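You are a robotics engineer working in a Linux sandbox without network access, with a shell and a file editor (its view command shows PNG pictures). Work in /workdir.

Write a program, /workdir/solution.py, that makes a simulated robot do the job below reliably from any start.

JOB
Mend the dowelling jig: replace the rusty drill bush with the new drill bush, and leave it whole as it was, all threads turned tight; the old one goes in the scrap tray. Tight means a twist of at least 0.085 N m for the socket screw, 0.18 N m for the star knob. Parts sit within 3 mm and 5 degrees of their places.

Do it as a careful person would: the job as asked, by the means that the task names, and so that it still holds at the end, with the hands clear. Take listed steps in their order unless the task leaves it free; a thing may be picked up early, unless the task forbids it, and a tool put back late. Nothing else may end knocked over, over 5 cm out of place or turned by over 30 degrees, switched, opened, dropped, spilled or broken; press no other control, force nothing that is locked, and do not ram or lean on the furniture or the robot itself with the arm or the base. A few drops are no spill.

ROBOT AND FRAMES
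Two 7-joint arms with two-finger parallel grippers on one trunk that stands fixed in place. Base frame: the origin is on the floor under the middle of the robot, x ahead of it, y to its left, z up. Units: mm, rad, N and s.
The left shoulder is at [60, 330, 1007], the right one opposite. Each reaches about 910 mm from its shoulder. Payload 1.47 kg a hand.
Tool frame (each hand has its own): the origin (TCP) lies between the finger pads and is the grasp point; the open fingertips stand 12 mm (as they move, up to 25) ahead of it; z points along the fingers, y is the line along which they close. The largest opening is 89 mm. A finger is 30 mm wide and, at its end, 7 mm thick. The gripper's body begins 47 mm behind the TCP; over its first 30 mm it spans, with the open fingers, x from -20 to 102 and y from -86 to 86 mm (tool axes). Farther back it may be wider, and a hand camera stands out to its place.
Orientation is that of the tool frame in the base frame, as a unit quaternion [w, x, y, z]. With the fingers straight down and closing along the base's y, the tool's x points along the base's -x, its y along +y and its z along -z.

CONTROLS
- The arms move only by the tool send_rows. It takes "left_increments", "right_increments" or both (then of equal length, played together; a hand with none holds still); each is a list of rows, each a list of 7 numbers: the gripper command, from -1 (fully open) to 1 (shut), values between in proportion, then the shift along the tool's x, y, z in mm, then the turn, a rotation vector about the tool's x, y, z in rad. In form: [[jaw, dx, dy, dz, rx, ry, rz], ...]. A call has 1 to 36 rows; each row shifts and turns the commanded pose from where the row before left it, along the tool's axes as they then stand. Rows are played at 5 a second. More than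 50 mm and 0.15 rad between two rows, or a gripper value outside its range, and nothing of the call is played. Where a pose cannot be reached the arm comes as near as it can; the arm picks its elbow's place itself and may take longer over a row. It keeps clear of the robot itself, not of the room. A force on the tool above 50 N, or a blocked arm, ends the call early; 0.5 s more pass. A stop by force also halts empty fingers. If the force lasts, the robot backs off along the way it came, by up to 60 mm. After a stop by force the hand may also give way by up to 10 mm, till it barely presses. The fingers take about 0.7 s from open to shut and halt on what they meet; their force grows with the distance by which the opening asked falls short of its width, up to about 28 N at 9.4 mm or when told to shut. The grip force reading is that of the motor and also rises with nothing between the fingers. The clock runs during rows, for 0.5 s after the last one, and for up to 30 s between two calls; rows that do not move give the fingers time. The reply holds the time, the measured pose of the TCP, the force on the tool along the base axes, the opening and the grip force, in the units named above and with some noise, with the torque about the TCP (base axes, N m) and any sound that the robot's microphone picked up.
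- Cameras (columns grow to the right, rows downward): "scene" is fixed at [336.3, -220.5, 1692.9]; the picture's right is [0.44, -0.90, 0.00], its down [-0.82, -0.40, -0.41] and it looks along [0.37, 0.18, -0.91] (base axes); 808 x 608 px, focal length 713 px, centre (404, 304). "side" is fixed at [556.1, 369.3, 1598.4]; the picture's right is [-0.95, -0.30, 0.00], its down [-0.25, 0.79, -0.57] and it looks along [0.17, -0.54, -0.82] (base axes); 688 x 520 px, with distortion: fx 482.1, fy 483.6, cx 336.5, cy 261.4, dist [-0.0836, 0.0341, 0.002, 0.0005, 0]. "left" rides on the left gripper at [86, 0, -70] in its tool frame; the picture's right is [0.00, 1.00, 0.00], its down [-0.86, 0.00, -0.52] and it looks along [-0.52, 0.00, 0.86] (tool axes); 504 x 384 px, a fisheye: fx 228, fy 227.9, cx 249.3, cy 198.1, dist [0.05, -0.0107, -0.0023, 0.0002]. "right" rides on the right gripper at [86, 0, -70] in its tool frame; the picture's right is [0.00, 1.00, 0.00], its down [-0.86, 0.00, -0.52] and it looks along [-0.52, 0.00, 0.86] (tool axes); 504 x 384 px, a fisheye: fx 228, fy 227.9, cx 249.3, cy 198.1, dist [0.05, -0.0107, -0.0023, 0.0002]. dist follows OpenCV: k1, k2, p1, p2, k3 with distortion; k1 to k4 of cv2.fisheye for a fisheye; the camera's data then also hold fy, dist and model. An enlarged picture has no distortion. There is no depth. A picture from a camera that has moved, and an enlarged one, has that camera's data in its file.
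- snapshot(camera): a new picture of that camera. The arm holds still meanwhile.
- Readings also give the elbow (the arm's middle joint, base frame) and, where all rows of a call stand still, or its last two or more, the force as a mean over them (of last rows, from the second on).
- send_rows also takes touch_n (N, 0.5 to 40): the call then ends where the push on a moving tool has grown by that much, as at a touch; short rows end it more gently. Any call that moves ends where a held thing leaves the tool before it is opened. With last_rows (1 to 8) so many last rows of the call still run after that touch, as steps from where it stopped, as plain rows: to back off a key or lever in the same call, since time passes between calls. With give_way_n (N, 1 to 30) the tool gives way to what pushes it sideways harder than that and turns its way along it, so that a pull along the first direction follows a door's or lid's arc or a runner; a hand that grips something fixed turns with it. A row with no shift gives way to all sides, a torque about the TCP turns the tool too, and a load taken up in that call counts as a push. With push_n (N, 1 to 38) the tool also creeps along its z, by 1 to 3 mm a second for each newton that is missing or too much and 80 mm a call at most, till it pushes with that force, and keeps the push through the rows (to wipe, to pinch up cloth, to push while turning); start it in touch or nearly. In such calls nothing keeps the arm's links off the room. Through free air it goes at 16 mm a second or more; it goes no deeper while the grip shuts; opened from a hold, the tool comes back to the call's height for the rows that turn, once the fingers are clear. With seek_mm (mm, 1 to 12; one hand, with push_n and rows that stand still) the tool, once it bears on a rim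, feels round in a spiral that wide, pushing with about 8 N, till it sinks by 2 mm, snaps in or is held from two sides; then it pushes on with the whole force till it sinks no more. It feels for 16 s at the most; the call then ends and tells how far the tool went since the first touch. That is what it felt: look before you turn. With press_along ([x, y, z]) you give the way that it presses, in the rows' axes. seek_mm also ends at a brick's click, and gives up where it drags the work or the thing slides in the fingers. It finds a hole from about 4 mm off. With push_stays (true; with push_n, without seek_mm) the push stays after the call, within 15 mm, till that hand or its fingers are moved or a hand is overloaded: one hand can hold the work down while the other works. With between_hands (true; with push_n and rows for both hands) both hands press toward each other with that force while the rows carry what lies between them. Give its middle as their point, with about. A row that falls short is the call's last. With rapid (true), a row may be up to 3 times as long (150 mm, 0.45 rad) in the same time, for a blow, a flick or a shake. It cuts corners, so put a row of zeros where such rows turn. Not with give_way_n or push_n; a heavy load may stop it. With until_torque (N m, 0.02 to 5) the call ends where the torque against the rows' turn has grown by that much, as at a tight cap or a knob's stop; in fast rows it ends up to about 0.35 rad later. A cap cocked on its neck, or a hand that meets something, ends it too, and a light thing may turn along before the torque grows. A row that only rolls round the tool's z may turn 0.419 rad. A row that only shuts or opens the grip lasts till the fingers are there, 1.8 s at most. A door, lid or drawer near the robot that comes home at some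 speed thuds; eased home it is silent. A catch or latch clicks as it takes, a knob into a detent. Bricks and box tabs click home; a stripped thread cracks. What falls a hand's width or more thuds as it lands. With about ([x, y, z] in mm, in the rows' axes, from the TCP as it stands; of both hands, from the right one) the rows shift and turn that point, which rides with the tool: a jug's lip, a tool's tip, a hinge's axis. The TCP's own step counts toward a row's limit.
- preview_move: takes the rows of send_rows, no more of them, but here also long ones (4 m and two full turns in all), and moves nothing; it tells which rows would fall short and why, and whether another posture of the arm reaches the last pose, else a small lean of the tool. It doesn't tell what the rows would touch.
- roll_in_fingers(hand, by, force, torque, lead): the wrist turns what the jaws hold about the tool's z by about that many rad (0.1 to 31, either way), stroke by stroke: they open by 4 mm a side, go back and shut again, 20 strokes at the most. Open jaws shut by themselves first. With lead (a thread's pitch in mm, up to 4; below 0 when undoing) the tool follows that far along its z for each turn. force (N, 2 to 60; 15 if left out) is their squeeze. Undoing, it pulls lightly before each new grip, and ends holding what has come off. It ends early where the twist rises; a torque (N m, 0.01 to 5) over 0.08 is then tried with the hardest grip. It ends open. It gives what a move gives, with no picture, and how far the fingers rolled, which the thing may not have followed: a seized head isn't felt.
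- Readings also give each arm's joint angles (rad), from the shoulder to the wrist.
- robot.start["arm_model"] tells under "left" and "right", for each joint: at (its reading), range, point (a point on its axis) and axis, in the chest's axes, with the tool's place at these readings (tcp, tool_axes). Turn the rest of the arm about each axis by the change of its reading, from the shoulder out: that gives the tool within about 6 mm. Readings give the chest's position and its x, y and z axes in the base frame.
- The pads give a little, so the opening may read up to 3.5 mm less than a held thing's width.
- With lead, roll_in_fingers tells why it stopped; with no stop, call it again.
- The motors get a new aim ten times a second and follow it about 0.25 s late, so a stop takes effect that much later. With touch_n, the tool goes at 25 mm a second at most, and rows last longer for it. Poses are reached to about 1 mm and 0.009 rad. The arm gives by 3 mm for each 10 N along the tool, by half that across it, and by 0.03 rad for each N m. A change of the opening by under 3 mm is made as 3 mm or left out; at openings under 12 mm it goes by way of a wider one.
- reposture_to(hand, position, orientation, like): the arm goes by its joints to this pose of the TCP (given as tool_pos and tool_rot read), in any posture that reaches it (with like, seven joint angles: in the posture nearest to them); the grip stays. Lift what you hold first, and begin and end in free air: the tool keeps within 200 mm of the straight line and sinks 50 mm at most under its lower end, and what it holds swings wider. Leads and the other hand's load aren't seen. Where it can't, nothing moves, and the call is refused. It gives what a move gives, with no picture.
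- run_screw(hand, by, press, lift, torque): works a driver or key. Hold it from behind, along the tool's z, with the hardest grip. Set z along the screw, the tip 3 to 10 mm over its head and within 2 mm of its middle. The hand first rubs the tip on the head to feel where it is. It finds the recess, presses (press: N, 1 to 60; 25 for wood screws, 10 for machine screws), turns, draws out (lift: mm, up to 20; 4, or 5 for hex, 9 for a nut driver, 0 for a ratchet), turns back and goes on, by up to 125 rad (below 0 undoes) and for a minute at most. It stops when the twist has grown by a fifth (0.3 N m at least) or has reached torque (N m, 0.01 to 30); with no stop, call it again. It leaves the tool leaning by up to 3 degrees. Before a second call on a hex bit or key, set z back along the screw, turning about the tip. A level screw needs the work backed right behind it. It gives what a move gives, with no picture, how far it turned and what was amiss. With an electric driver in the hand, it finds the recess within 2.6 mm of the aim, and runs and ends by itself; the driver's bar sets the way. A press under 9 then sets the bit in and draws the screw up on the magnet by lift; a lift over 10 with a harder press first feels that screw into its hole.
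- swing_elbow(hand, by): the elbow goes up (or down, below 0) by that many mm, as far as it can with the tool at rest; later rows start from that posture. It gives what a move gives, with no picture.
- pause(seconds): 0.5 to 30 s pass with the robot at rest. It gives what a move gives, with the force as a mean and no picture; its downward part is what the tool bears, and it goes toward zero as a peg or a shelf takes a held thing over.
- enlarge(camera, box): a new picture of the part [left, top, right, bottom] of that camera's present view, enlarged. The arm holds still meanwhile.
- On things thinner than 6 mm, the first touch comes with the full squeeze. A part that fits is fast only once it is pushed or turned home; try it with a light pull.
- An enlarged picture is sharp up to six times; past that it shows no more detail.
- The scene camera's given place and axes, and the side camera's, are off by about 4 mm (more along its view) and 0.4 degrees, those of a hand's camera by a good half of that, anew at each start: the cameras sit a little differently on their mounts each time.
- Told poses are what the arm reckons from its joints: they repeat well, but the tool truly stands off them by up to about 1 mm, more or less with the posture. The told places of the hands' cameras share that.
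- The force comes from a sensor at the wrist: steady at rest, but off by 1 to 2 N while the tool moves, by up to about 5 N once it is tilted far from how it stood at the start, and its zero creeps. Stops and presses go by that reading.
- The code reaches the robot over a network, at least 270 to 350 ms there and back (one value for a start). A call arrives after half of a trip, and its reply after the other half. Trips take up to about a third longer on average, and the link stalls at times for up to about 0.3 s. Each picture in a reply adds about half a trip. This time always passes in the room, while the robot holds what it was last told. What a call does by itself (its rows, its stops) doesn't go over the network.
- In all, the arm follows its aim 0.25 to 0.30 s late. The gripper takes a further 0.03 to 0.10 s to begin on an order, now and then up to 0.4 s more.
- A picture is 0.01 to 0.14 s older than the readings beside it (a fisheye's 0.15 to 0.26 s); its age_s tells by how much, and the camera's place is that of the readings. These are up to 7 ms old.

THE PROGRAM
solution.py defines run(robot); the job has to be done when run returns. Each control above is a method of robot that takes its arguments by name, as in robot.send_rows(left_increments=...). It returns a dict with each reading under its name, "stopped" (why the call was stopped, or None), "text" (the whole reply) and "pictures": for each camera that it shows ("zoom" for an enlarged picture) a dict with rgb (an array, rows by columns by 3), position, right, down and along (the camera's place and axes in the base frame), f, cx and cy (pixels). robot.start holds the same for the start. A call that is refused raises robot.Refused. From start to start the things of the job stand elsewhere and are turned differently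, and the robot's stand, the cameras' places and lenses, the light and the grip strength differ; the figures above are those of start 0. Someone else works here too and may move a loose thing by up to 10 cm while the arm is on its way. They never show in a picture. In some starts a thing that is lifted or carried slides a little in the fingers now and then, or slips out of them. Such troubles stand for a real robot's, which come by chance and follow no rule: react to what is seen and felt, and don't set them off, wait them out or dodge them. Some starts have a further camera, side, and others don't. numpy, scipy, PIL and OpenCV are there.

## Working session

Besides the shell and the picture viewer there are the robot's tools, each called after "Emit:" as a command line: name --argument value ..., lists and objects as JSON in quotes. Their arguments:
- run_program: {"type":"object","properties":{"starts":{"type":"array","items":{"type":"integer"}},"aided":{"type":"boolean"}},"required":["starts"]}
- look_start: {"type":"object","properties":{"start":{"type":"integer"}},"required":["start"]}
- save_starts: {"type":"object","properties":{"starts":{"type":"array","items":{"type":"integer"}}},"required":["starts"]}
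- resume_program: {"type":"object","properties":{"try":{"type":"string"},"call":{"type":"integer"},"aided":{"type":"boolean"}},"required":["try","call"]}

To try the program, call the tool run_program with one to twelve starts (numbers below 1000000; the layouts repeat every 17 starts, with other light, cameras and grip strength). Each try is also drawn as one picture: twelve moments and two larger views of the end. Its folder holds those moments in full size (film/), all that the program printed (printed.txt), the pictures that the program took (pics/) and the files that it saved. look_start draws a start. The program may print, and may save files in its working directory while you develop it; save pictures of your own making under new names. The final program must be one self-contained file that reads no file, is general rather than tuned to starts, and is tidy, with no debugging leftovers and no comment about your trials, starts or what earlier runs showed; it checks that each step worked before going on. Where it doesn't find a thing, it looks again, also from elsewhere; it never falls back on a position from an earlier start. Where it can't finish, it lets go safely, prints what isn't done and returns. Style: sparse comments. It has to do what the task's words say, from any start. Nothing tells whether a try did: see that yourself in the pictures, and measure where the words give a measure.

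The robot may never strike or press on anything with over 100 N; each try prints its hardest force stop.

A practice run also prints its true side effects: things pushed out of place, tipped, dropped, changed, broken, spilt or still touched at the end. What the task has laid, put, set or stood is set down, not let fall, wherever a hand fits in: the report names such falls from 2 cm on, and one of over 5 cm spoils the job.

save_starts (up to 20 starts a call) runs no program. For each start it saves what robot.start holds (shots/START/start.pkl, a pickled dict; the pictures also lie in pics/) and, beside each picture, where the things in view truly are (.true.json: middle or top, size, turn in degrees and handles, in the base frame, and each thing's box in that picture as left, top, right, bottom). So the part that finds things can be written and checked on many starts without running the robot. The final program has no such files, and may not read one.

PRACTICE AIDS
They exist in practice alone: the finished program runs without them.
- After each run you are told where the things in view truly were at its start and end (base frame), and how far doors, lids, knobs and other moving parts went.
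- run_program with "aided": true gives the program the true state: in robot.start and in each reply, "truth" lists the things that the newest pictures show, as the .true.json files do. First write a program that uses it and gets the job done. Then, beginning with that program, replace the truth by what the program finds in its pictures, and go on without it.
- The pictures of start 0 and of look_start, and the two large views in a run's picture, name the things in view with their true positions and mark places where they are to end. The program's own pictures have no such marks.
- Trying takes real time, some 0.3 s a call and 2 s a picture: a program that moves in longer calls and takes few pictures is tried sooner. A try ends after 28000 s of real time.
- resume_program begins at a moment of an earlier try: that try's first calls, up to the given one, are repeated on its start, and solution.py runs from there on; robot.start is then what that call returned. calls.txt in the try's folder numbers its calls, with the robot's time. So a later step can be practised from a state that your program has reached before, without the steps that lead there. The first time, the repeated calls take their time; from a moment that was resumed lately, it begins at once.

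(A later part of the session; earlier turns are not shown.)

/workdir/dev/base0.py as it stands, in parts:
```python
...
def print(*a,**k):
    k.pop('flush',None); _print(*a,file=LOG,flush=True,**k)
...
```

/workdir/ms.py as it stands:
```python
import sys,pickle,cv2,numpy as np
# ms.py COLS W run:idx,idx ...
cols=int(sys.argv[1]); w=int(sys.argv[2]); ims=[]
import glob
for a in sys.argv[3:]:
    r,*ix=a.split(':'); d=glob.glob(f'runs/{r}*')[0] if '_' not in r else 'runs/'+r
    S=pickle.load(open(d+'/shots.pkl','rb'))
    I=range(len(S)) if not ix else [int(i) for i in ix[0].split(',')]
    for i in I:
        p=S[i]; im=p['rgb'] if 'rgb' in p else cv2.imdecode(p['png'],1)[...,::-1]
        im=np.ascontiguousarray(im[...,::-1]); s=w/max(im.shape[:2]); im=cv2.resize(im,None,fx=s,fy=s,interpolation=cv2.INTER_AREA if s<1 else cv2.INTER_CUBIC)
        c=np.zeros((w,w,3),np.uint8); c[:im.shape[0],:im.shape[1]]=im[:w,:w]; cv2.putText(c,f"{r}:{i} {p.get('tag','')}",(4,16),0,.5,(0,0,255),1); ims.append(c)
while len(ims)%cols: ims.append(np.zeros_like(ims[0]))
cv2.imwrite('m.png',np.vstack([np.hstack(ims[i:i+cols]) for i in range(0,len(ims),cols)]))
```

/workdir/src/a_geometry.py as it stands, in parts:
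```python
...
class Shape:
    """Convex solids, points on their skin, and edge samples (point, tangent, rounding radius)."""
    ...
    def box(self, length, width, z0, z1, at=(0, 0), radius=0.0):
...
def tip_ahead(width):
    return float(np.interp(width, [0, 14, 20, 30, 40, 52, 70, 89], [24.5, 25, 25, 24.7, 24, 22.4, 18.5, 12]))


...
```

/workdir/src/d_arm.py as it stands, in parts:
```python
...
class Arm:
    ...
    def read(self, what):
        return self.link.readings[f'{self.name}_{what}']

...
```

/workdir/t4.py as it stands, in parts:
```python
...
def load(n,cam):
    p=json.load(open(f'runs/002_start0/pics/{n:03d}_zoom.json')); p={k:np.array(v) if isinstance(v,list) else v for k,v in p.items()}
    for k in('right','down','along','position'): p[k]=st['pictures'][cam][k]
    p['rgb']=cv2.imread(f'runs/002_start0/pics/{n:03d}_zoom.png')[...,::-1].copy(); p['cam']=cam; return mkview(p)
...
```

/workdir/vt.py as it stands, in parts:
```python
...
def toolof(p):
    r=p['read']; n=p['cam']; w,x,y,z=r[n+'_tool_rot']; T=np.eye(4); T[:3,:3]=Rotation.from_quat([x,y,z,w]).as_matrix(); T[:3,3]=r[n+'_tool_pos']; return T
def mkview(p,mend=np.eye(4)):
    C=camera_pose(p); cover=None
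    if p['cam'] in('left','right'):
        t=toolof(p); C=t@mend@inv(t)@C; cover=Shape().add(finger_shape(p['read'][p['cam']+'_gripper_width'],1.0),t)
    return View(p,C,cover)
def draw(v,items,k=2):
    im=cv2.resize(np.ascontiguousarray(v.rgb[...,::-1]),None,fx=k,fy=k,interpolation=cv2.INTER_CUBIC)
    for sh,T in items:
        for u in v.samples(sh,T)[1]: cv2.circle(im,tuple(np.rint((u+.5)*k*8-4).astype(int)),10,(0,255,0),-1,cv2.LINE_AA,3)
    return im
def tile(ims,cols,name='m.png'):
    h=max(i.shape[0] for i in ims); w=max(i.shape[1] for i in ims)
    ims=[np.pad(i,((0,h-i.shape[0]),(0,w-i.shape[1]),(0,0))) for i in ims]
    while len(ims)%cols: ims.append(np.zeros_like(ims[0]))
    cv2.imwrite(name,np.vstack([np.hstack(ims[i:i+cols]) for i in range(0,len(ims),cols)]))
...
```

```bash
cd /workdir; cat dev/e6.py; cut -c1-200 runs/009_start0/printed.txt | head -60; python3 - <<'E'
import json
T=json.load(open('shots/0/pics/000_scene.true.json'))
for t in T['things']: print({k:v for k,v in t.items() if k!='box'})
E
```

```text
def run(robot):
    R=Rob(robot); R.reply=robot.start; a=R.right; a.jaw=1
    a.go([700,-230,860],a.rot); a.go([700,-230,785],step=20); a.go([700,-230,775],step=2,touch_n=2); a.rep('knob down'); a.grip(42); a.go([700,-230,870]); R.ptruth('knob')
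    R.snap('right'); J,y=jigtruth(R); Y=near_yaw(a,y,np.pi); a.jaw=jaw(28)
    goy(a,J(0,17,870),Y); R.zoom('right',boxof(handcam(a),J(0,0,793),85),'noknob')
    a.go(J(0,17,825.5),down(Y),step=15,still=1); a.rep('bar'); a.grip(0); a.rep('grip')
    a.go(J(0,17,860),down(Y),step=5,still=2); a.rep('lift'); R.ptruth('bar','body')
    R.zoom('right',[140,60,360,280],'barheld')
    a.go([600,-230,860]); a.go([600,-230,786],step=20); a.go([600,-230,778],step=2,touch_n=2); a.rep('bar down'); a.grip(30); a.go([600,-230,870]); R.ptruth('bar','body')
    J,y=jigtruth(R); a.jaw=jaw(17)
    Y=near_yaw(a,y,np.pi,1.0)
    goy(a,J(57,-10,850),Y); R.zoom('right',boxof(handcam(a),J(0,0,793),85),'nobar')
    a.go(J(57,-10,818.8),down(Y),step=10,still=1); a.rep('at')
    a.go(J(57,-10,818.8),down(Y),step=10,still=1); a.rep('at')
    R.zoom('right',[200,170,300,270])
    print('CALL',R.ncall)
    a.grip(0,1); a.rep('grip')
    R.zoom('right',[200,170,300,270])
    def sc():
        t=[t for t in R.truth('socket screw') if t['centre'][1]<-120]
        print('      ',[(x['centre'],x['yaw']) for x in t],[(x['centre'],x['yaw']) for x in R.truth('dowelling jig body')])
    for d in [-0.02]*8+[-0.1]*2+[-0.4]*2+[0.4]*2+[0.1]*3+[0.05]*16+[-0.05]*6:
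        a.rows([[1,0,0,0,0,0,d]]); L=R.last
        print('%.2f'%d,L['time_s'],'yaw %.1f'%np.degrees(a.yaw),L['right_torque'],a.force,a.width,L['right_grasp_force'],end=''); sc()
        if 'sound' in L['text']: R.extra()
    R.zoom('right',[200,170,300,270])
    R.save()
{'name': 'dowelling jig body', 'centre': [637.0, -106.0, 782.0], 'size': [144.0, 56.0, 67.0], 'yaw': -43.0, 'tilt': 0, 'foot_top_z': [749.0, 816.0]}
{'name': 'drill bush', 'centre': [607.0, -91.0, 779.0], 'size': [20.0, 19.0, 40.0], 'yaw': -43.0, 'tilt': 0, 'foot_top_z': [759.0, 799.0]}
{'name': 'drill bush', 'centre': [662.0, 167.0, 769.0], 'size': [20.0, 19.0, 40.0], 'yaw': -64.0, 'tilt': 0, 'foot_top_z': [749.0, 789.0]}
{'name': 'drill bush', 'centre': [654.0, -135.0, 779.0], 'size': [20.0, 19.0, 40.0], 'yaw': -43.0, 'tilt': 0, 'foot_top_z': [759.0, 799.0]}
{'name': 'keeper plate', 'centre': [637.0, -106.0, 792.0], 'size': [136.0, 52.0, 19.0], 'yaw': -43.0, 'tilt': 0, 'foot_top_z': [783.0, 802.0]}
{'name': 'stop bar', 'centre': [649.0, -93.0, 801.0], 'size': [100.0, 18.0, 16.0], 'yaw': -43.0, 'tilt': 0, 'foot_top_z': [793.0, 809.0]}
{'name': 'socket screw', 'centre': [589.0, -74.0, 786.0], 'size': [10.0, 10.0, 26.0], 'yaw': -43.0, 'tilt': 0, 'foot_top_z': [773.0, 799.0]}
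{'name': 'socket screw', 'centre': [672.0, -152.0, 786.0], 'size': [10.0, 10.0, 26.0], 'yaw': -43.0, 'tilt': 0, 'foot_top_z': [773.0, 799.0]}
{'name': 'star knob', 'centre': [649.0, -93.0, 820.0], 'size': [32.0, 28.0, 22.0], 'yaw': -43.0, 'tilt': 0, 'foot_top_z': [809.0, 831.0]}
{'name': 'rusty drill bush', 'centre': [630.0, -113.0, 779.0], 'size': [20.0, 19.0, 40.0], 'yaw': -43.0, 'tilt': 0, 'foot_top_z': [759.0, 799.0]}
{'name': 'scrap tray', 'top': [790.0, -350.0, 753.0], 'size': [100.0, 76.0], 'yaw': -90.0}
{'name': 'tee handle hex key', 'centre': [633.0, -349.0, 810.0], 'size': [76.0, 20.0, 112.0], 'yaw': -90.0, 'tilt': 2, 'foot_top_z': [753.0, 867.0]}
{'name': 'jig repair job board', 'centre': [705.0, -100.0, 767.0], 'size': [640.0, 310.0, 54.0], 'yaw': -90.0, 'tilt': 0, 'foot_top_z': [740.0, 794.0]}
```

```bash
cd /workdir; cut -c1-230 runs/010_start0/log.txt | head -70; echo; cut -c1-200 runs/011_start0/log.txt | head -40; python3 - <<'E'
import pickle
s=pickle.load(open('shots/0/start.pkl','rb')); print(list(s.keys())); print(s['arm_model']['right']); print({k:v for k,v in s['pictures']['right'].items() if k!='rgb'})
S=pickle.load(open('runs/010_start0/shots.pkl','rb')); print(S[1]['read'].keys()); print({k:v for k,v in S[1].items() if k not in('rgb','read','truth')}, S[1]['rgb'].shape)
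E
```

```text
bar down #14 139.0 [ 601.4 -230.6  781.8] e [0. 0. 0.] h -43.5 w 18.0 F [ 0.4 -0.8  0.1] Tz 0.0 q7 0.26 stopped in row 4 (right hand): the force on the tool changed by as much as was asked; the commanded pose now lies on the row's
   settle 2 [-0.6   1.68  0.2 ]
at screw #23 150.9 [ 673.3 -153.1  818.6] e [0. 0. 0.] h -164.6 w 16.7 F [-0.3 -0.9  1.9] Tz 0.0 q7 2.60 stopped in row 1 (right hand): the force on the tool passed its limit at 50 N (the readings are from after the stop); the com
out0 #24 154.8 [ 673.2 -151.9  819.4] e [-0.1   1.2  -0.03] h 135.4 w 9.9 F [-1.9  3.   0.7] Tz 0.0 q7 -2.51 
      T [('dowelling', [639.0, -105.0, 782.0], -43.0, 0), ('socket sc', [590.0, -73.0, 786.0], -43.0, 0), ('socket sc', [673.0, -152.0, 787.0], -103.0, 0)]
out1 #25 162.7 [ 673.3 -152.3  819.6] e [-0.01  0.8  -0.87] h 135.4 w 9.9 F [-0.1  3.3  0.1] Tz -0.01 q7 -2.51 
      T [('dowelling', [639.0, -106.0, 782.0], -44.0, 0), ('socket sc', [591.0, -74.0, 786.0], -44.0, 0), ('socket sc', [673.0, -152.0, 788.0], -163.0, 0)]
out2 #26 169.9 [ 673.9 -153.5  821.1] e [ 0.58 -0.4  -0.2 ] h 135.4 w 9.9 F [ 1.   0.8 -0.3] Tz 0.0 q7 -2.50 
      T [('dowelling', [639.0, -106.0, 782.0], -44.0, 0), ('socket sc', [591.0, -74.0, 786.0], -44.0, 0), ('socket sc', [673.0, -153.0, 788.0], 137.0, 0)]
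out3 #27 177.4 [ 673.2 -153.   822.7] e [-0.12  0.1   0.57] h 135.4 w 9.9 F [0.1 0.7 0.6] Tz 0.0 q7 -2.50 
      T [('dowelling', [639.0, -106.0, 782.0], -44.0, 0), ('socket sc', [591.0, -74.0, 786.0], -44.0, 0), ('socket sc', [673.0, -153.0, 789.0], 78.0, 0)]
out4 #28 184.6 [ 673.6 -153.5  824. ] e [ 0.27 -0.4   1.03] h 135.4 w 9.9 F [ 0.9  0.7 -2. ] Tz 0.01 q7 -2.51 
      T [('dowelling', [639.0, -106.0, 782.0], -44.0, 0), ('socket sc', [591.0, -74.0, 786.0], -44.0, 0), ('socket sc', [673.0, -153.0, 790.0], 18.0, 0)]
out5 #29 192.7 [ 673.1 -153.9  824.9] e [-0.23 -0.8   1.1 ] h 135.4 w 9.9 F [ 1.3 -2.1 -1.2] Tz 0.0 q7 -2.51 
      T [('dowelling', [639.0, -107.0, 783.0], -44.0, 0), ('socket sc', [591.0, -74.0, 786.0], -44.0, 0), ('socket sc', [673.0, -154.0, 791.0], -43.0, 0)]
  pull #30 194.3 [ 673.1 -152.8  826.7] e [-0.23  0.3   0.9 ] h 135.4 w 9.9 F [ 0.68 -0.54 -5.35] Tz 0.01 q7 -2.51 
out6 #32 204.4 [ 673.8 -153.3  827.2] e [ 0.47 -0.2   2.57] h 135.4 w 9.9 F [ 0.3 -0.2 -0.6] Tz 0.01 q7 -2.51 
      T [('dowelling', [639.0, -106.0, 782.0], -44.0, 0), ('socket sc', [591.0, -74.0, 786.0], -44.0, 0), ('socket sc', [674.0, -153.0, 792.0], -103.0, 1)]
  pull #33 206.0 [ 673.5 -153.2  829.5] e [ 0.17 -0.1   2.87] h 135.4 w 9.9 F [ 0.51  0.08 -0.35] Tz 0.02 q7 -2.51 
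  pull2 #34 207.7 [ 673.5 -153.2  831.3] e [ 0.17 -0.1   2.67] h 135.4 w 9.9 F [ 0.34 -0.24 -0.06] Tz 0.01 q7 -2.51 
      T [('socket sc', [591.0, -74.0, 786.0], -44.0, 0), ('socket sc', [674.0, -153.0, 796.0], -103.0, 1)]
      T [('socket sc', [591.0, -74.0, 786.0], -44.0, 0), ('socket sc', [674.0, -153.0, 791.0], -102.0, 0)]
      T [('socket sc', [591.0, -74.0, 786.0], -44.0, 0), ('socket sc', [674.0, -153.0, 791.0], -102.0, 0)]
   settle 2 [-0.31 -0.08  0.2 ]
at screw #44 221.8 [591.3 -74.  818.6] e [ 0.59 -0.36  2.2 ] h -152.9 w 16.7 F [ 0.7 -0.4  0.4] Tz 0.01 q7 2.46 
out0 #45 225.6 [591.2 -73.8 819.7] e [ 0.49 -0.16  2.47] h 147.1 w 8.7 F [0.6 0.2 1.1] Tz 0.0 q7 -2.63 
      T [('dowelling', [639.0, -106.0, 782.0], -44.0, 0), ('socket sc', [591.0, -74.0, 787.0], -122.0, 0), ('socket sc', [673.0, -153.0, 791.0], -103.0, 0)]
out1 #46 231.8 [591.3 -74.2 824.6] e [0. 0. 0.] h -42.2 w 0.0 F [0.3 0.  1. ] Tz 0.01 q7 0.55 stopped in row 20 (right hand): the held thing left the tool; the commanded pose is now the measured one
      T [('dowelling', [638.0, -107.0, 782.0], -43.0, 0), ('socket sc', [590.0, -75.0, 787.0], -26.0, 0), ('socket sc', [673.0, -153.0, 791.0], -102.0, 0)]
out2 #47 234.6 [591.1 -73.6 824.3] e [-0.21  0.58  3.  ] h -42.2 w 16.7 F [-0.7 -0.4  3.3] Tz 0.01 q7 3.07 
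      T [('dowelling', [638.0, -107.0, 782.0], -43.0, 0), ('socket sc', [590.0, -75.0, 787.0], -26.0, 0), ('socket sc', [673.0, -153.0, 791.0], -102.0, 0)]
out3 #48 235.8 [591.2 -73.7 824.3] e [-0.11  0.48  2.17] h -42.2 w 16.7 F [-0.9 -0.3  3.2] Tz -0.01 q7 3.07 
      T [('dowelling', [638.0, -107.0, 782.0], -43.0, 0), ('socket sc', [590.0, -75.0, 787.0], -26.0, 0), ('socket sc', [673.0, -153.0, 791.0], -102.0, 0)]
out4 #49 237.1 [591.2 -73.7 824.3] e [-0.1   0.49  1.33] h -42.2 w 16.7 F [-0.9 -0.3  3.2] Tz -0.01 q7 3.07 
      T [('dowelling', [638.0, -107.0, 782.0], -43.0, 0), ('socket sc', [590.0, -75.0, 787.0], -26.0, 0), ('socket sc', [673.0, -153.0, 791.0], -102.0, 0)]
out5 #50 238.3 [591.2 -73.7 824.3] e [-0.1   0.49  0.5 ] h -42.2 w 16.7 F [-0.8 -0.4  3.1] Tz 0.0 q7 3.07 
      T [('dowelling', [638.0, -107.0, 782.0], -43.0, 0), ('socket sc', [590.0, -75.0, 787.0], -26.0, 0), ('socket sc', [673.0, -153.0, 791.0], -102.0, 0)]
  pull #51 240.0 [590.9 -73.4 824.6] e [-0.4   0.79 -1.2 ] h -42.2 w 0.0 F [ 0.57 -1.    0.94] Tz 0.01 q7 3.06 
  pull2 #52 241.6 [591.1 -73.6 826.8] e [-0.2   0.59 -1.  ] h -42.2 w 0.0 F [ 0.64 -0.48  0.18] Tz 0.01 q7 3.06 
      T [('socket sc', [590.0, -75.0, 787.0], -27.0, 0), ('socket sc', [673.0, -153.0, 791.0], -102.0, 0)]
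      T [('socket sc', [590.0, -75.0, 787.0], -27.0, 0), ('socket sc', [673.0, -153.0, 791.0], -102.0, 0)]
      T [('socket sc', [590.0, -75.0, 787.0], -27.0, 0), ('socket sc', [673.0, -153.0, 791.0], -102.0, 0)]
   settle 2 [-0.03  1.18  1.9 ]
plate #63 256.2 [ 638.7 -105.2  802.3] e [ 0.4   1.03 -3.32] h -189.8 w 72.5 F [-2.97 -0.26 20.3 ] Tz 0.06 q7 3.05 
lift #64 259.0 [ 639.4 -105.3  818. ] e [1.23 0.92 1.6 ] h -189.8 w 31.3 F [-3.13 -0.6  24.35] Tz 0.45 q7 3.05 
      T [('dowelling', [638.0, -107.0, 782.0], -43.0, 0), ('drill bus', [608.0, -92.0, 779.0], -39.0, 0), ('drill bus', [662.0, 167.0, 769.0], -64.0, 0), ('drill bus', [655.0, -136.0, 779.0], -49.0, 0), ('keeper pl', [639.0, -107.
lift #65 260.8 [ 639.6 -104.7  818.7] e [0. 0. 0.] h -188.5 w 30.4 F [-0.3  0.6  2.1] Tz 0.23 q7 3.05 stopped in row 4 (right hand): the held thing left the tool; the commanded pose is now the measured one
      T [('dowelling', [638.0, -107.0, 783.0], -43.0, 0), ('drill bus', [608.0, -92.0, 779.0], -39.0, 0), ('drill bus', [662.0, 167.0, 769.0], -64.0, 0), ('drill bus', [655.0, -136.0, 779.0], -48.0, 0), ('keeper pl', [639.0, -106.
      T [('keeper pl', [641.0, -89.0, 793.0], -75.0, 4), ('socket sc', [616.0, -37.0, 787.0], -58.0, 0), ('socket sc', [646.0, -147.0, 791.0], -152.0, 0)]
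plate down #69 265.7 [637.7 -91.8 820.3] e [0. 0. 0.] h -188.0 w 13.6 F [ 0.9 -1.8  0. ] Tz 0.03 q7 3.06 stopped in row 4 (right hand): the force on the tool changed by as much as was asked; the commanded pose now lies on the row'
      T [('keeper pl', [641.0, -89.0, 793.0], -75.0, 4), ('socket sc', [616.0, -37.0, 787.0], -58.0, 0), ('socket sc', [646.0, -147.0, 791.0], -152.0, 0)]
      T [('keeper pl', [641.0, -89.0, 792.0], -75.0, 4), ('socket sc', [616.0, -37.0, 787.0], -58.0, 0), ('socket sc', [646.0, -147.0, 791.0], -147.0, 0)]
CALL 74

repost #1 3.7 [ 593.1 -349.   989.9] e [0. 0. 0.] h -1.8 w 88.7 F [-0.3 -0.9 -0.2] Tz -0.01 q7 -0.01 
[-0.003, 0.199, -0.035, 1.728, 0.009, 1.215, -0.007]
[{'name': 'tee handle hex key', 'centre': [633.0, -349.0, 810.0], 'size': [76.0, 20.0, 112.0], 'yaw': -90.0, 'tilt': 2, 'foot_top_z': [753.0, 867.0]}]
grip #6 11.2 [ 633.2 -349.   862.2] e [0.2 0.  0.2] h -90.0 w 20.1 F [ 1.03 -0.5  -0.22] Tz 0.0 q7 1.48 
lift #8 14.1 [ 632.8 -349.2  922.8] e [-0.2 -0.2  0.8] h -90.0 w 20.1 F [ 0.2 -0.2 -0.6] Tz 0.0 q7 1.49 
[{'name': 'tee handle hex key', 'centre': [633.0, -349.0, 870.0], 'size': [76.0, 20.0, 112.0], 'yaw': -90.0, 'tilt': 1, 'foot_top_z': [813.0, 927.0]}]
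over #13 23.0 [589.4 -73.6 915.4] e [0.61 0.43 0.4 ] h 25.8 w 20.1 F [ 0.  -0.4 -0.8] Tz 0.0 q7 0.09 
      T [('socket sc', [589.0, -74.0, 786.0], -43.0, 0), ('socket sc', [672.0, -152.0, 786.0], -43.0, 0), ('tee handl', [589.0, -73.0, 864.0], 26.0, 1)]
run #16 86.9 [590.7 -67.  900.9] e [0. 0. 0.] h -130.0 w 20.1 F [ 0.19 -0.39  0.88] Tz 0.0 q7 2.65 the bit has found no recess
    | turned: 0.0
    | stopped: the bit has found no recess
[0.009, -0.423, 0.906, 0.011] {'stopped': 'the bit has found no recess', 'time_s': 86.9, 'turned': 0.0}
      T [('dowelling', [637.0, -106.0, 782.0], -43.0, 0), ('socket sc', [589.0, -74.0, 786.0], -41.0, 0), ('socket sc', [672.0, -152.0, 786.0], -43.0, 0), ('tee handl', [591.0, -66.0, 849.0], -130.0, 
up #17 88.9 [588.5 -74.7 920.1] e [-0.29 -0.67  0.1 ] h -130.0 w 20.1 F [ 0.4 -0.3 -0.7] Tz 0.0 q7 2.66 
      T [('dowelling', [637.0, -106.0, 782.0], -43.0, 0), ('socket sc', [589.0, -74.0, 786.0], -41.0, 0), ('socket sc', [672.0, -152.0, 786.0], -43.0, 0), ('tee handl', [589.0, -74.0, 868.0], -130.0, 
run #19 152.4 [590.  -75.1 907.1] e [0. 0. 0.] h 50.7 w 20.1 F [ 0.04 -0.48  3.23] Tz 0.01 q7 -0.34 the bit has found no recess
    | turned: 0.0
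    | stopped: the bit has found no recess
[0.011, 0.904, 0.428, -0.005] {'stopped': 'the bit has found no recess', 'time_s': 152.4, 'turned': 0.0}
      T [('dowelling', [637.0, -106.0, 782.0], -43.0, 0), ('socket sc', [589.0, -74.0, 786.0], -41.0, 0), ('socket sc', [672.0, -152.0, 786.0], -43.0, 0), ('tee handl', [590.0, -76.0, 855.0], 51.0, 1)
up #20 154.1 [588.6 -73.7 919.8] e [-0.19  0.33 -0.2 ] h 50.7 w 20.1 F [ 0.4 -0.3 -0.4] Tz 0.0 q7 -0.36 
      T [('dowelling', [637.0, -106.0, 782.0], -43.0, 0), ('socket sc', [589.0, -74.0, 786.0], -41.0, 0), ('socket sc', [672.0, -152.0, 786.0], -43.0, 0), ('tee handl', [589.0, -74.0, 868.0], 51.0, 1)
['stopped', 'text', 'time_s', 'left_tool_pos', 'left_tool_rot', 'left_wrist_force', 'left_torque', 'left_gripper_width', 'left_grasp_force', 'left_joint angles', 'left_elbow', 'right_tool_pos', 'right_tool_rot', 'right_wrist_force', 'right_torque', 'right_gripper_width', 'right_grasp_force', 'right_joint angles', 'right_elbow', 'chest position', 'chest axes', 'pictures', 'arm_model']
{'at': [1.24651, -0.83706, -0.69255, 2.21552, -0.49498, 1.62525, -2.43177], 'range': [[-3.05433, 3.05433], [-2.02458, 2.05949], [-3.05433, 3.05433], [-0.05236, 3.15905], [-3.05433, 3.05433], [-1.65806, 3.10669], [-3.05433, 3.05433]], 'point': [[60.0, -330.0, 0.0], [60.0, -330.0, 0.0], [-9.3, -536.3, 196.2], [31.1, -521.3, 226.2], [311.6, -328.7, 313.0], [311.6, -328.7, 313.0], [369.2, -279.1, 216.0]], 'axis': [[0.0, 0.0, 1.0], [-0.9479, 0.3186, 0.0], [-0.2366, -0.704, 0.6697], [-0.5933, 0.6505, 0.4742], [0.7572, 0.6509, 0.0544], [-0.6519, 0.7583, -0.0001], [0.0001, 0.0, -1.0]], 'slides': [False, False, False, False, False, False, False], 'tcp': [369.2, -279.1, 66.2], 'tool_axes': [[-1.0, -0.0002, -0.0001], [-0.0002, 1.0, 0.0], [0.0001, 0.0, -1.0]]}
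{'position': array([ 282.6, -278.3, 1143.7]), 'right': array([-1.2e-03,  1.0e+00, -5.0e-04]), 'down': array([0.8562, 0.0013, 0.5167]), 'along': array([ 5.167e-01,  2.000e-04, -8.562e-01]), 'f': 228.0, 'cx': 249.3, 'cy': 198.1, 'fy': 227.9, 'dist': array([ 0.05  , -0.0107, -0.0023,  0.0002]), 'model': 'fisheye', 'age_s': 0.156}
dict_keys(['stopped', 'time_s', 'left_tool_pos', 'left_tool_rot', 'left_wrist_force', 'left_torque', 'left_gripper_width', 'left_grasp_force', 'left_joint angles', 'left_elbow', 'right_tool_pos', 'right_tool_rot', 'right_wrist_force', 'right_torque', 'right_gripper_width', 'right_grasp_force', 'right_joint angles', 'right_elbow', "right joints allow a turn about the tool's z of", 'chest position', 'chest axes', 'truth'])
{'position': array([ 711.7, -149.7,  940.6]), 'right': array([-0.683 , -0.7304,  0.0026]), 'down': array([-0.6252,  0.5864,  0.5151]), 'along': array([-0.3777,  0.3502, -0.8571]), 'f': 228.0, 'cx': 249.3, 'cy': 198.1, 'fy': 227.9, 'dist': array([ 0.05  , -0.0107, -0.0023,  0.0002]), 'model': 'fisheye', 'age_s': 0.169, 'cam': 'right', 'tag': ''} (384, 504, 3)
```

```bash
cd /workdir; python3 - <<'E'
import pickle
for r in ('009_start0','010_start0','011_start0'):
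    S=pickle.load(open(f'runs/{r}/shots.pkl','rb')); print(r,[(i,p['tag'],p['cam']) for i,p in enumerate(S)])
E
python3 ms.py 3 500 009:2,3,4,5 010:1,3; cut -c1-200 runs/009_start0/printed.txt | head -60; sed -n 15,26p runs/010_start0/calls.txt
```

```text
009_start0 [(0, '', 'right'), (1, 'noknob', 'right'), (2, 'barheld', 'right'), (3, 'nobar', 'right'), (4, '', 'right'), (5, '', 'right'), (6, '', 'right')]
010_start0 [(0, 'knob', 'right'), (1, '', 'right'), (2, 'bar', 'right'), (3, 'screw up', 'right'), (4, 'screw up', 'right'), (5, 'screws up', 'right'), (6, 'plate held', 'right'), (7, 'plate on mat', 'right'), (8, 'open jig', 'right')]
011_start0 [(0, 'key0', 'right'), (1, 'key1', 'right'), (2, 'keygrip', 'right'), (3, 'keyheld', 'right'), (4, 'keytip', 'right'), (5, 'over', 'right'), (6, 'sceneover', 'scene'), (7, 'after', 'right'), (8, 'after', 'right')]
15 23.4 s send_rows
16 26.8 s send_rows
17 27.9 s send_rows
18 29.1 s send_rows
19 32.2 s send_rows
20 35.6 s send_rows
21 36.7 s send_rows
22 37.9 s send_rows
23 41.0 s send_rows
24 44.5 s send_rows
25 45.5 s send_rows
26 47.0 s send_rows
```

View /workdir/m.png

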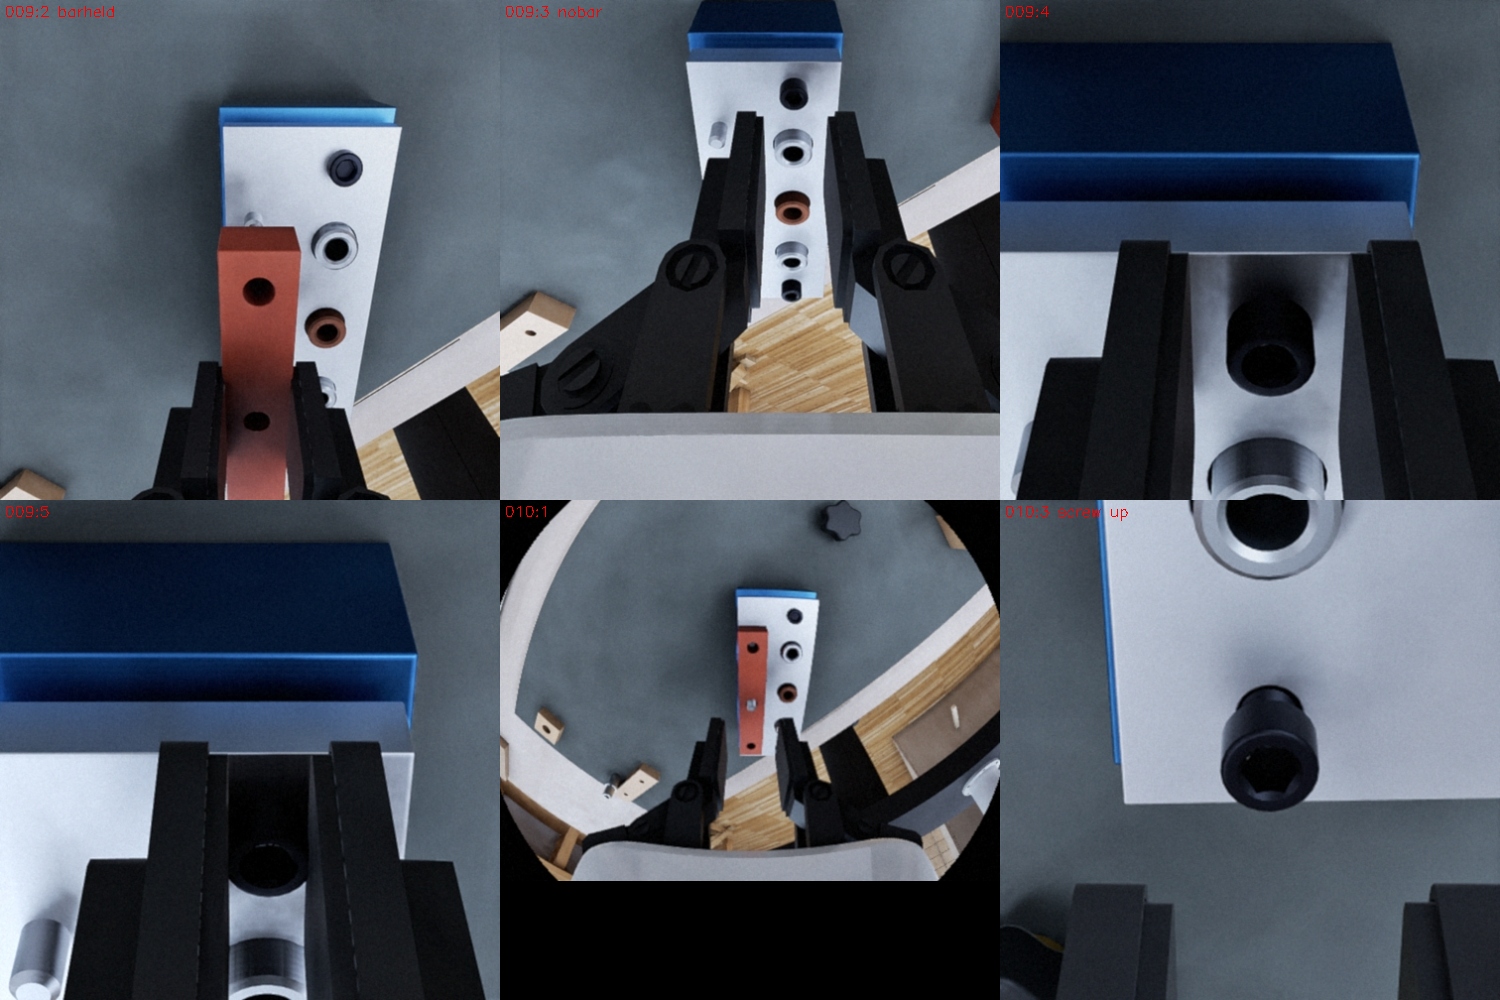

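```bash
cd /workdir; cat > t5.py <<'E'
exec(open('vt.py').read())
S=pickle.load(open('runs/009_start0/shots.pkl','rb'))
mends=pickle.load(open('mends.pkl','rb')); print(type(mends), list(mends)[:20] if isinstance(mends,dict) else '')
ims=[]
for i in (4,5):
    p=S[i]; v=mkview(p); v.cover=None; w=p['read']['right_gripper_width']; T=toolof(p)
    sh=Shape(1.0)
    for s in(-1,1): sh.box(30,7,0,tip_ahead(w),(0,s*(w+7)/2))
    im=draw(v,[(sh,T)],2)
    im=(255*(im/255.)**0.6).astype(np.uint8)
    ims.append(im); print(p['rgb'].shape,w)
tile(ims,2)
E
python3 t5.py
```

```text
<class 'dict'> [1, 2, 3, 4, 5, 6, 7, 8, 9, 10, 11, 12, 0]
(504, 504, 3) 16.7
(504, 504, 3) 9.9
```

View /workdir/m.png

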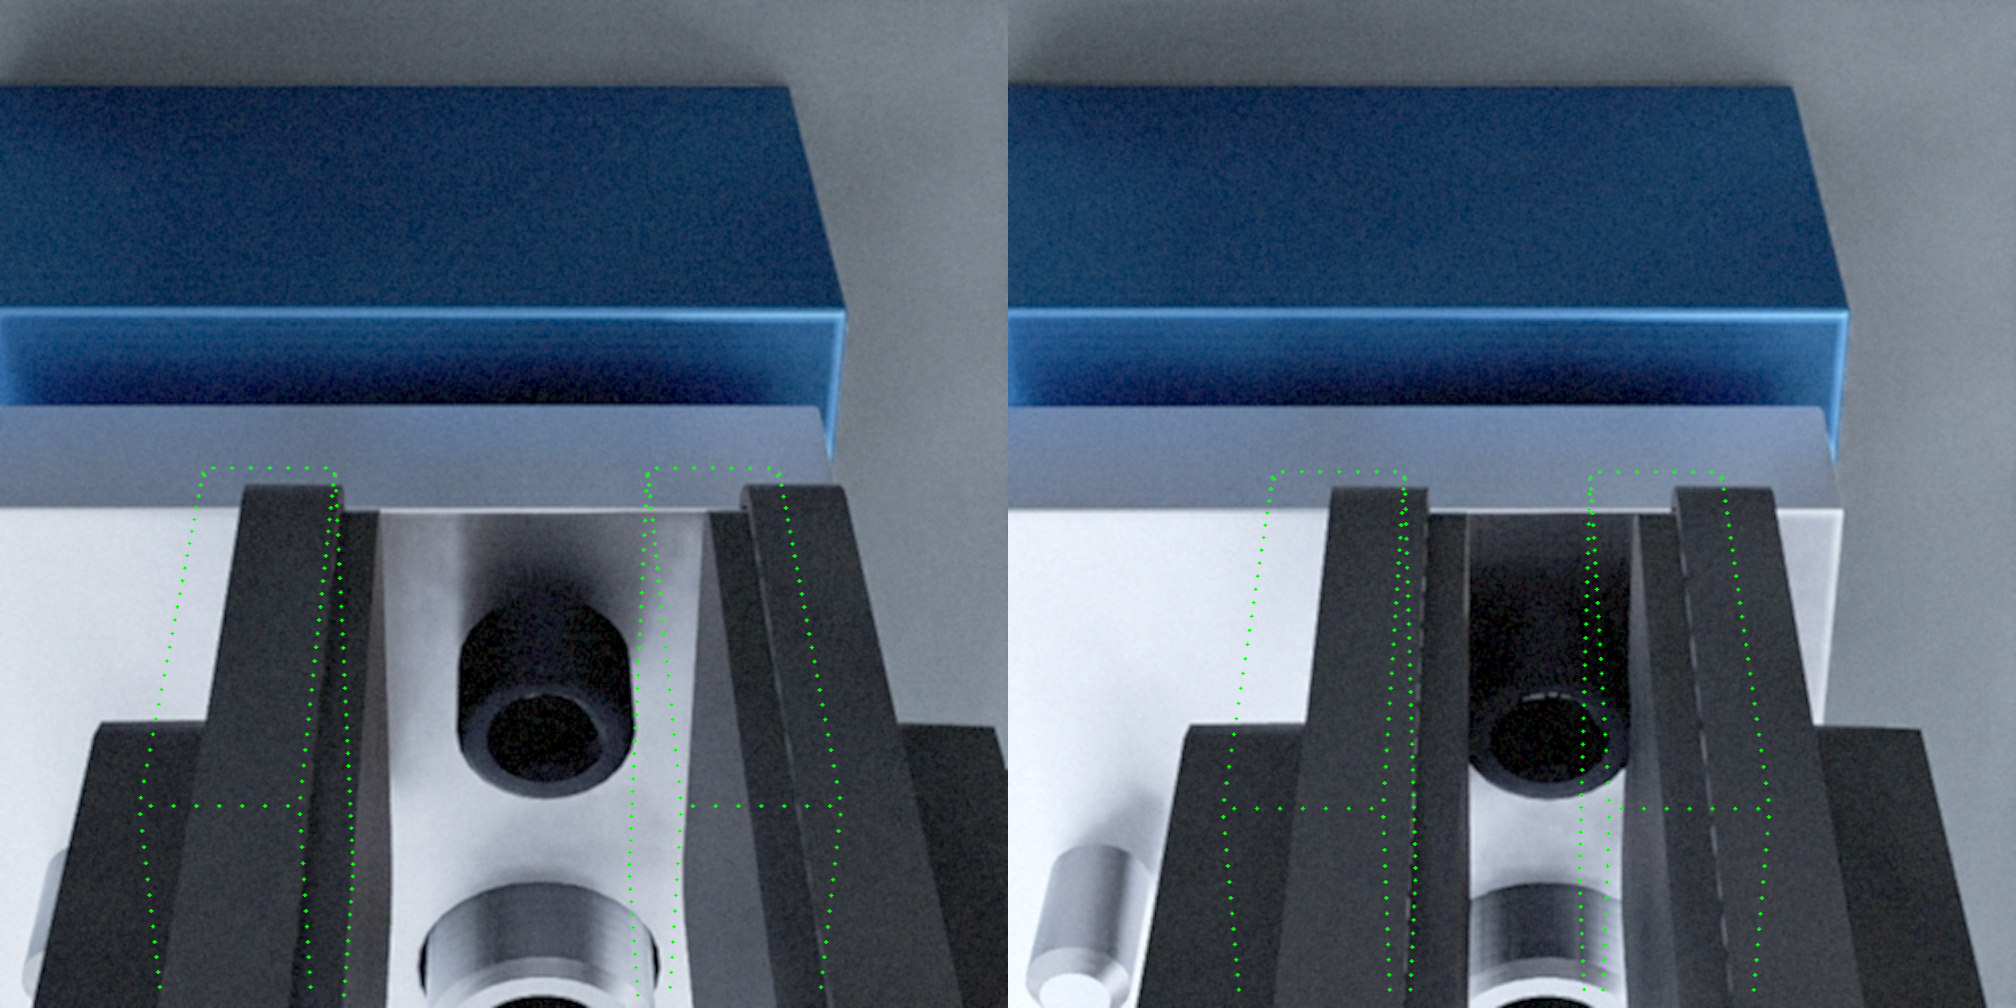

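```bash
cd /workdir; python3 ms.py 3 600 011_start0:3,4,5 011_start9:5,7 011_start15:5; grep -A1 -E "^(run|over|up)" runs/011_start9/log.txt | cut -c1-260;  grep -A3 -E "^(run)" runs/011_start15/log.txt | cut -c1-260
```

```text
over #13 23.1 [ 599.3 -127.2  915.5] e [-1.03 -0.13  0.5 ] h 20.6 w 20.0 F [-0.2 -0.1 -0.4] Tz -0.01 q7 0.07 
      T [('socket sc', [600.0, -126.0, 786.0], -95.0, 0), ('socket sc', [591.0, -239.0, 786.0], -95.0, 0), ('tee handl', [601.0, -126.0, 863.0], 21.0, 2)]
run #16 87.3 [ 600.9 -123.6  907.5] e [0. 0. 0.] h -141.8 w 20.0 F [-0.39 -0.37  3.27] Tz 0.0 q7 2.78 the bit has found no recess
    | turned: 0.0
--
up #17 89.0 [ 601.5 -127.8  920.1] e [ 1.17 -0.73  0.1 ] h -141.8 w 20.0 F [ 0.   0.1 -0.6] Tz -0.01 q7 2.77 
      T [('dowelling', [606.0, -183.0, 782.0], -95.0, 0), ('socket sc', [600.0, -126.0, 786.0], -91.0, 0), ('socket sc', [591.0, -239.0, 786.0], -95.0, 0), ('tee handl', [600.0, -128.0, 867.0], -142.0, 2)]
run #19 112.5 [ 598.2 -127.2  903.8] e [0. 0. 0.] h -28.4 w 20.0 F [0.1 0.  0.8] Tz -0.01 q7 0.84 the twist has grown
    | turned: 0.628
--
up #20 114.3 [ 600.6 -127.8  920. ] e [ 0.27 -0.73  0.  ] h -28.4 w 20.0 F [-0.2 -0.1 -0.6] Tz 0.0 q7 0.86 
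      T [('dowelling', [606.0, -184.0, 782.0], -95.0, 0), ('socket sc', [600.0, -126.0, 786.0], -112.0, 0), ('socket sc', [591.0, -240.0, 786.0], -95.0, 0), ('tee handl', [602.0, -128.0, 868.0], -28.0, 2)]
run #16 79.5 [603.7 -84.8 906.4] e [0. 0. 0.] h -17.2 w 19.5 F [ 0.01 -0.07  4.17] Tz 0.0 q7 0.79 the bit has found no recess
    | turned: 0.0
    | stopped: the bit has found no recess
[0.005, 0.989, -0.15, 0.017] {'stopped': 'the bit has found no recess', 'time_s': 79.5, 'turned': 0.0}
--
run #19 126.7 [603.1 -76.4 900.2] e [0. 0. 0.] h -92.4 w 19.5 F [0.2 0.6 0.3] Tz -0.01 q7 2.02 the bit has left its recess
    | turned: 3.84
    | stopped: the bit has left its recess
[-0.009, -0.692, 0.722, -0.013] {'stopped': 'the bit has left its recess', 'time_s': 126.7, 'turned': 3.84}
```

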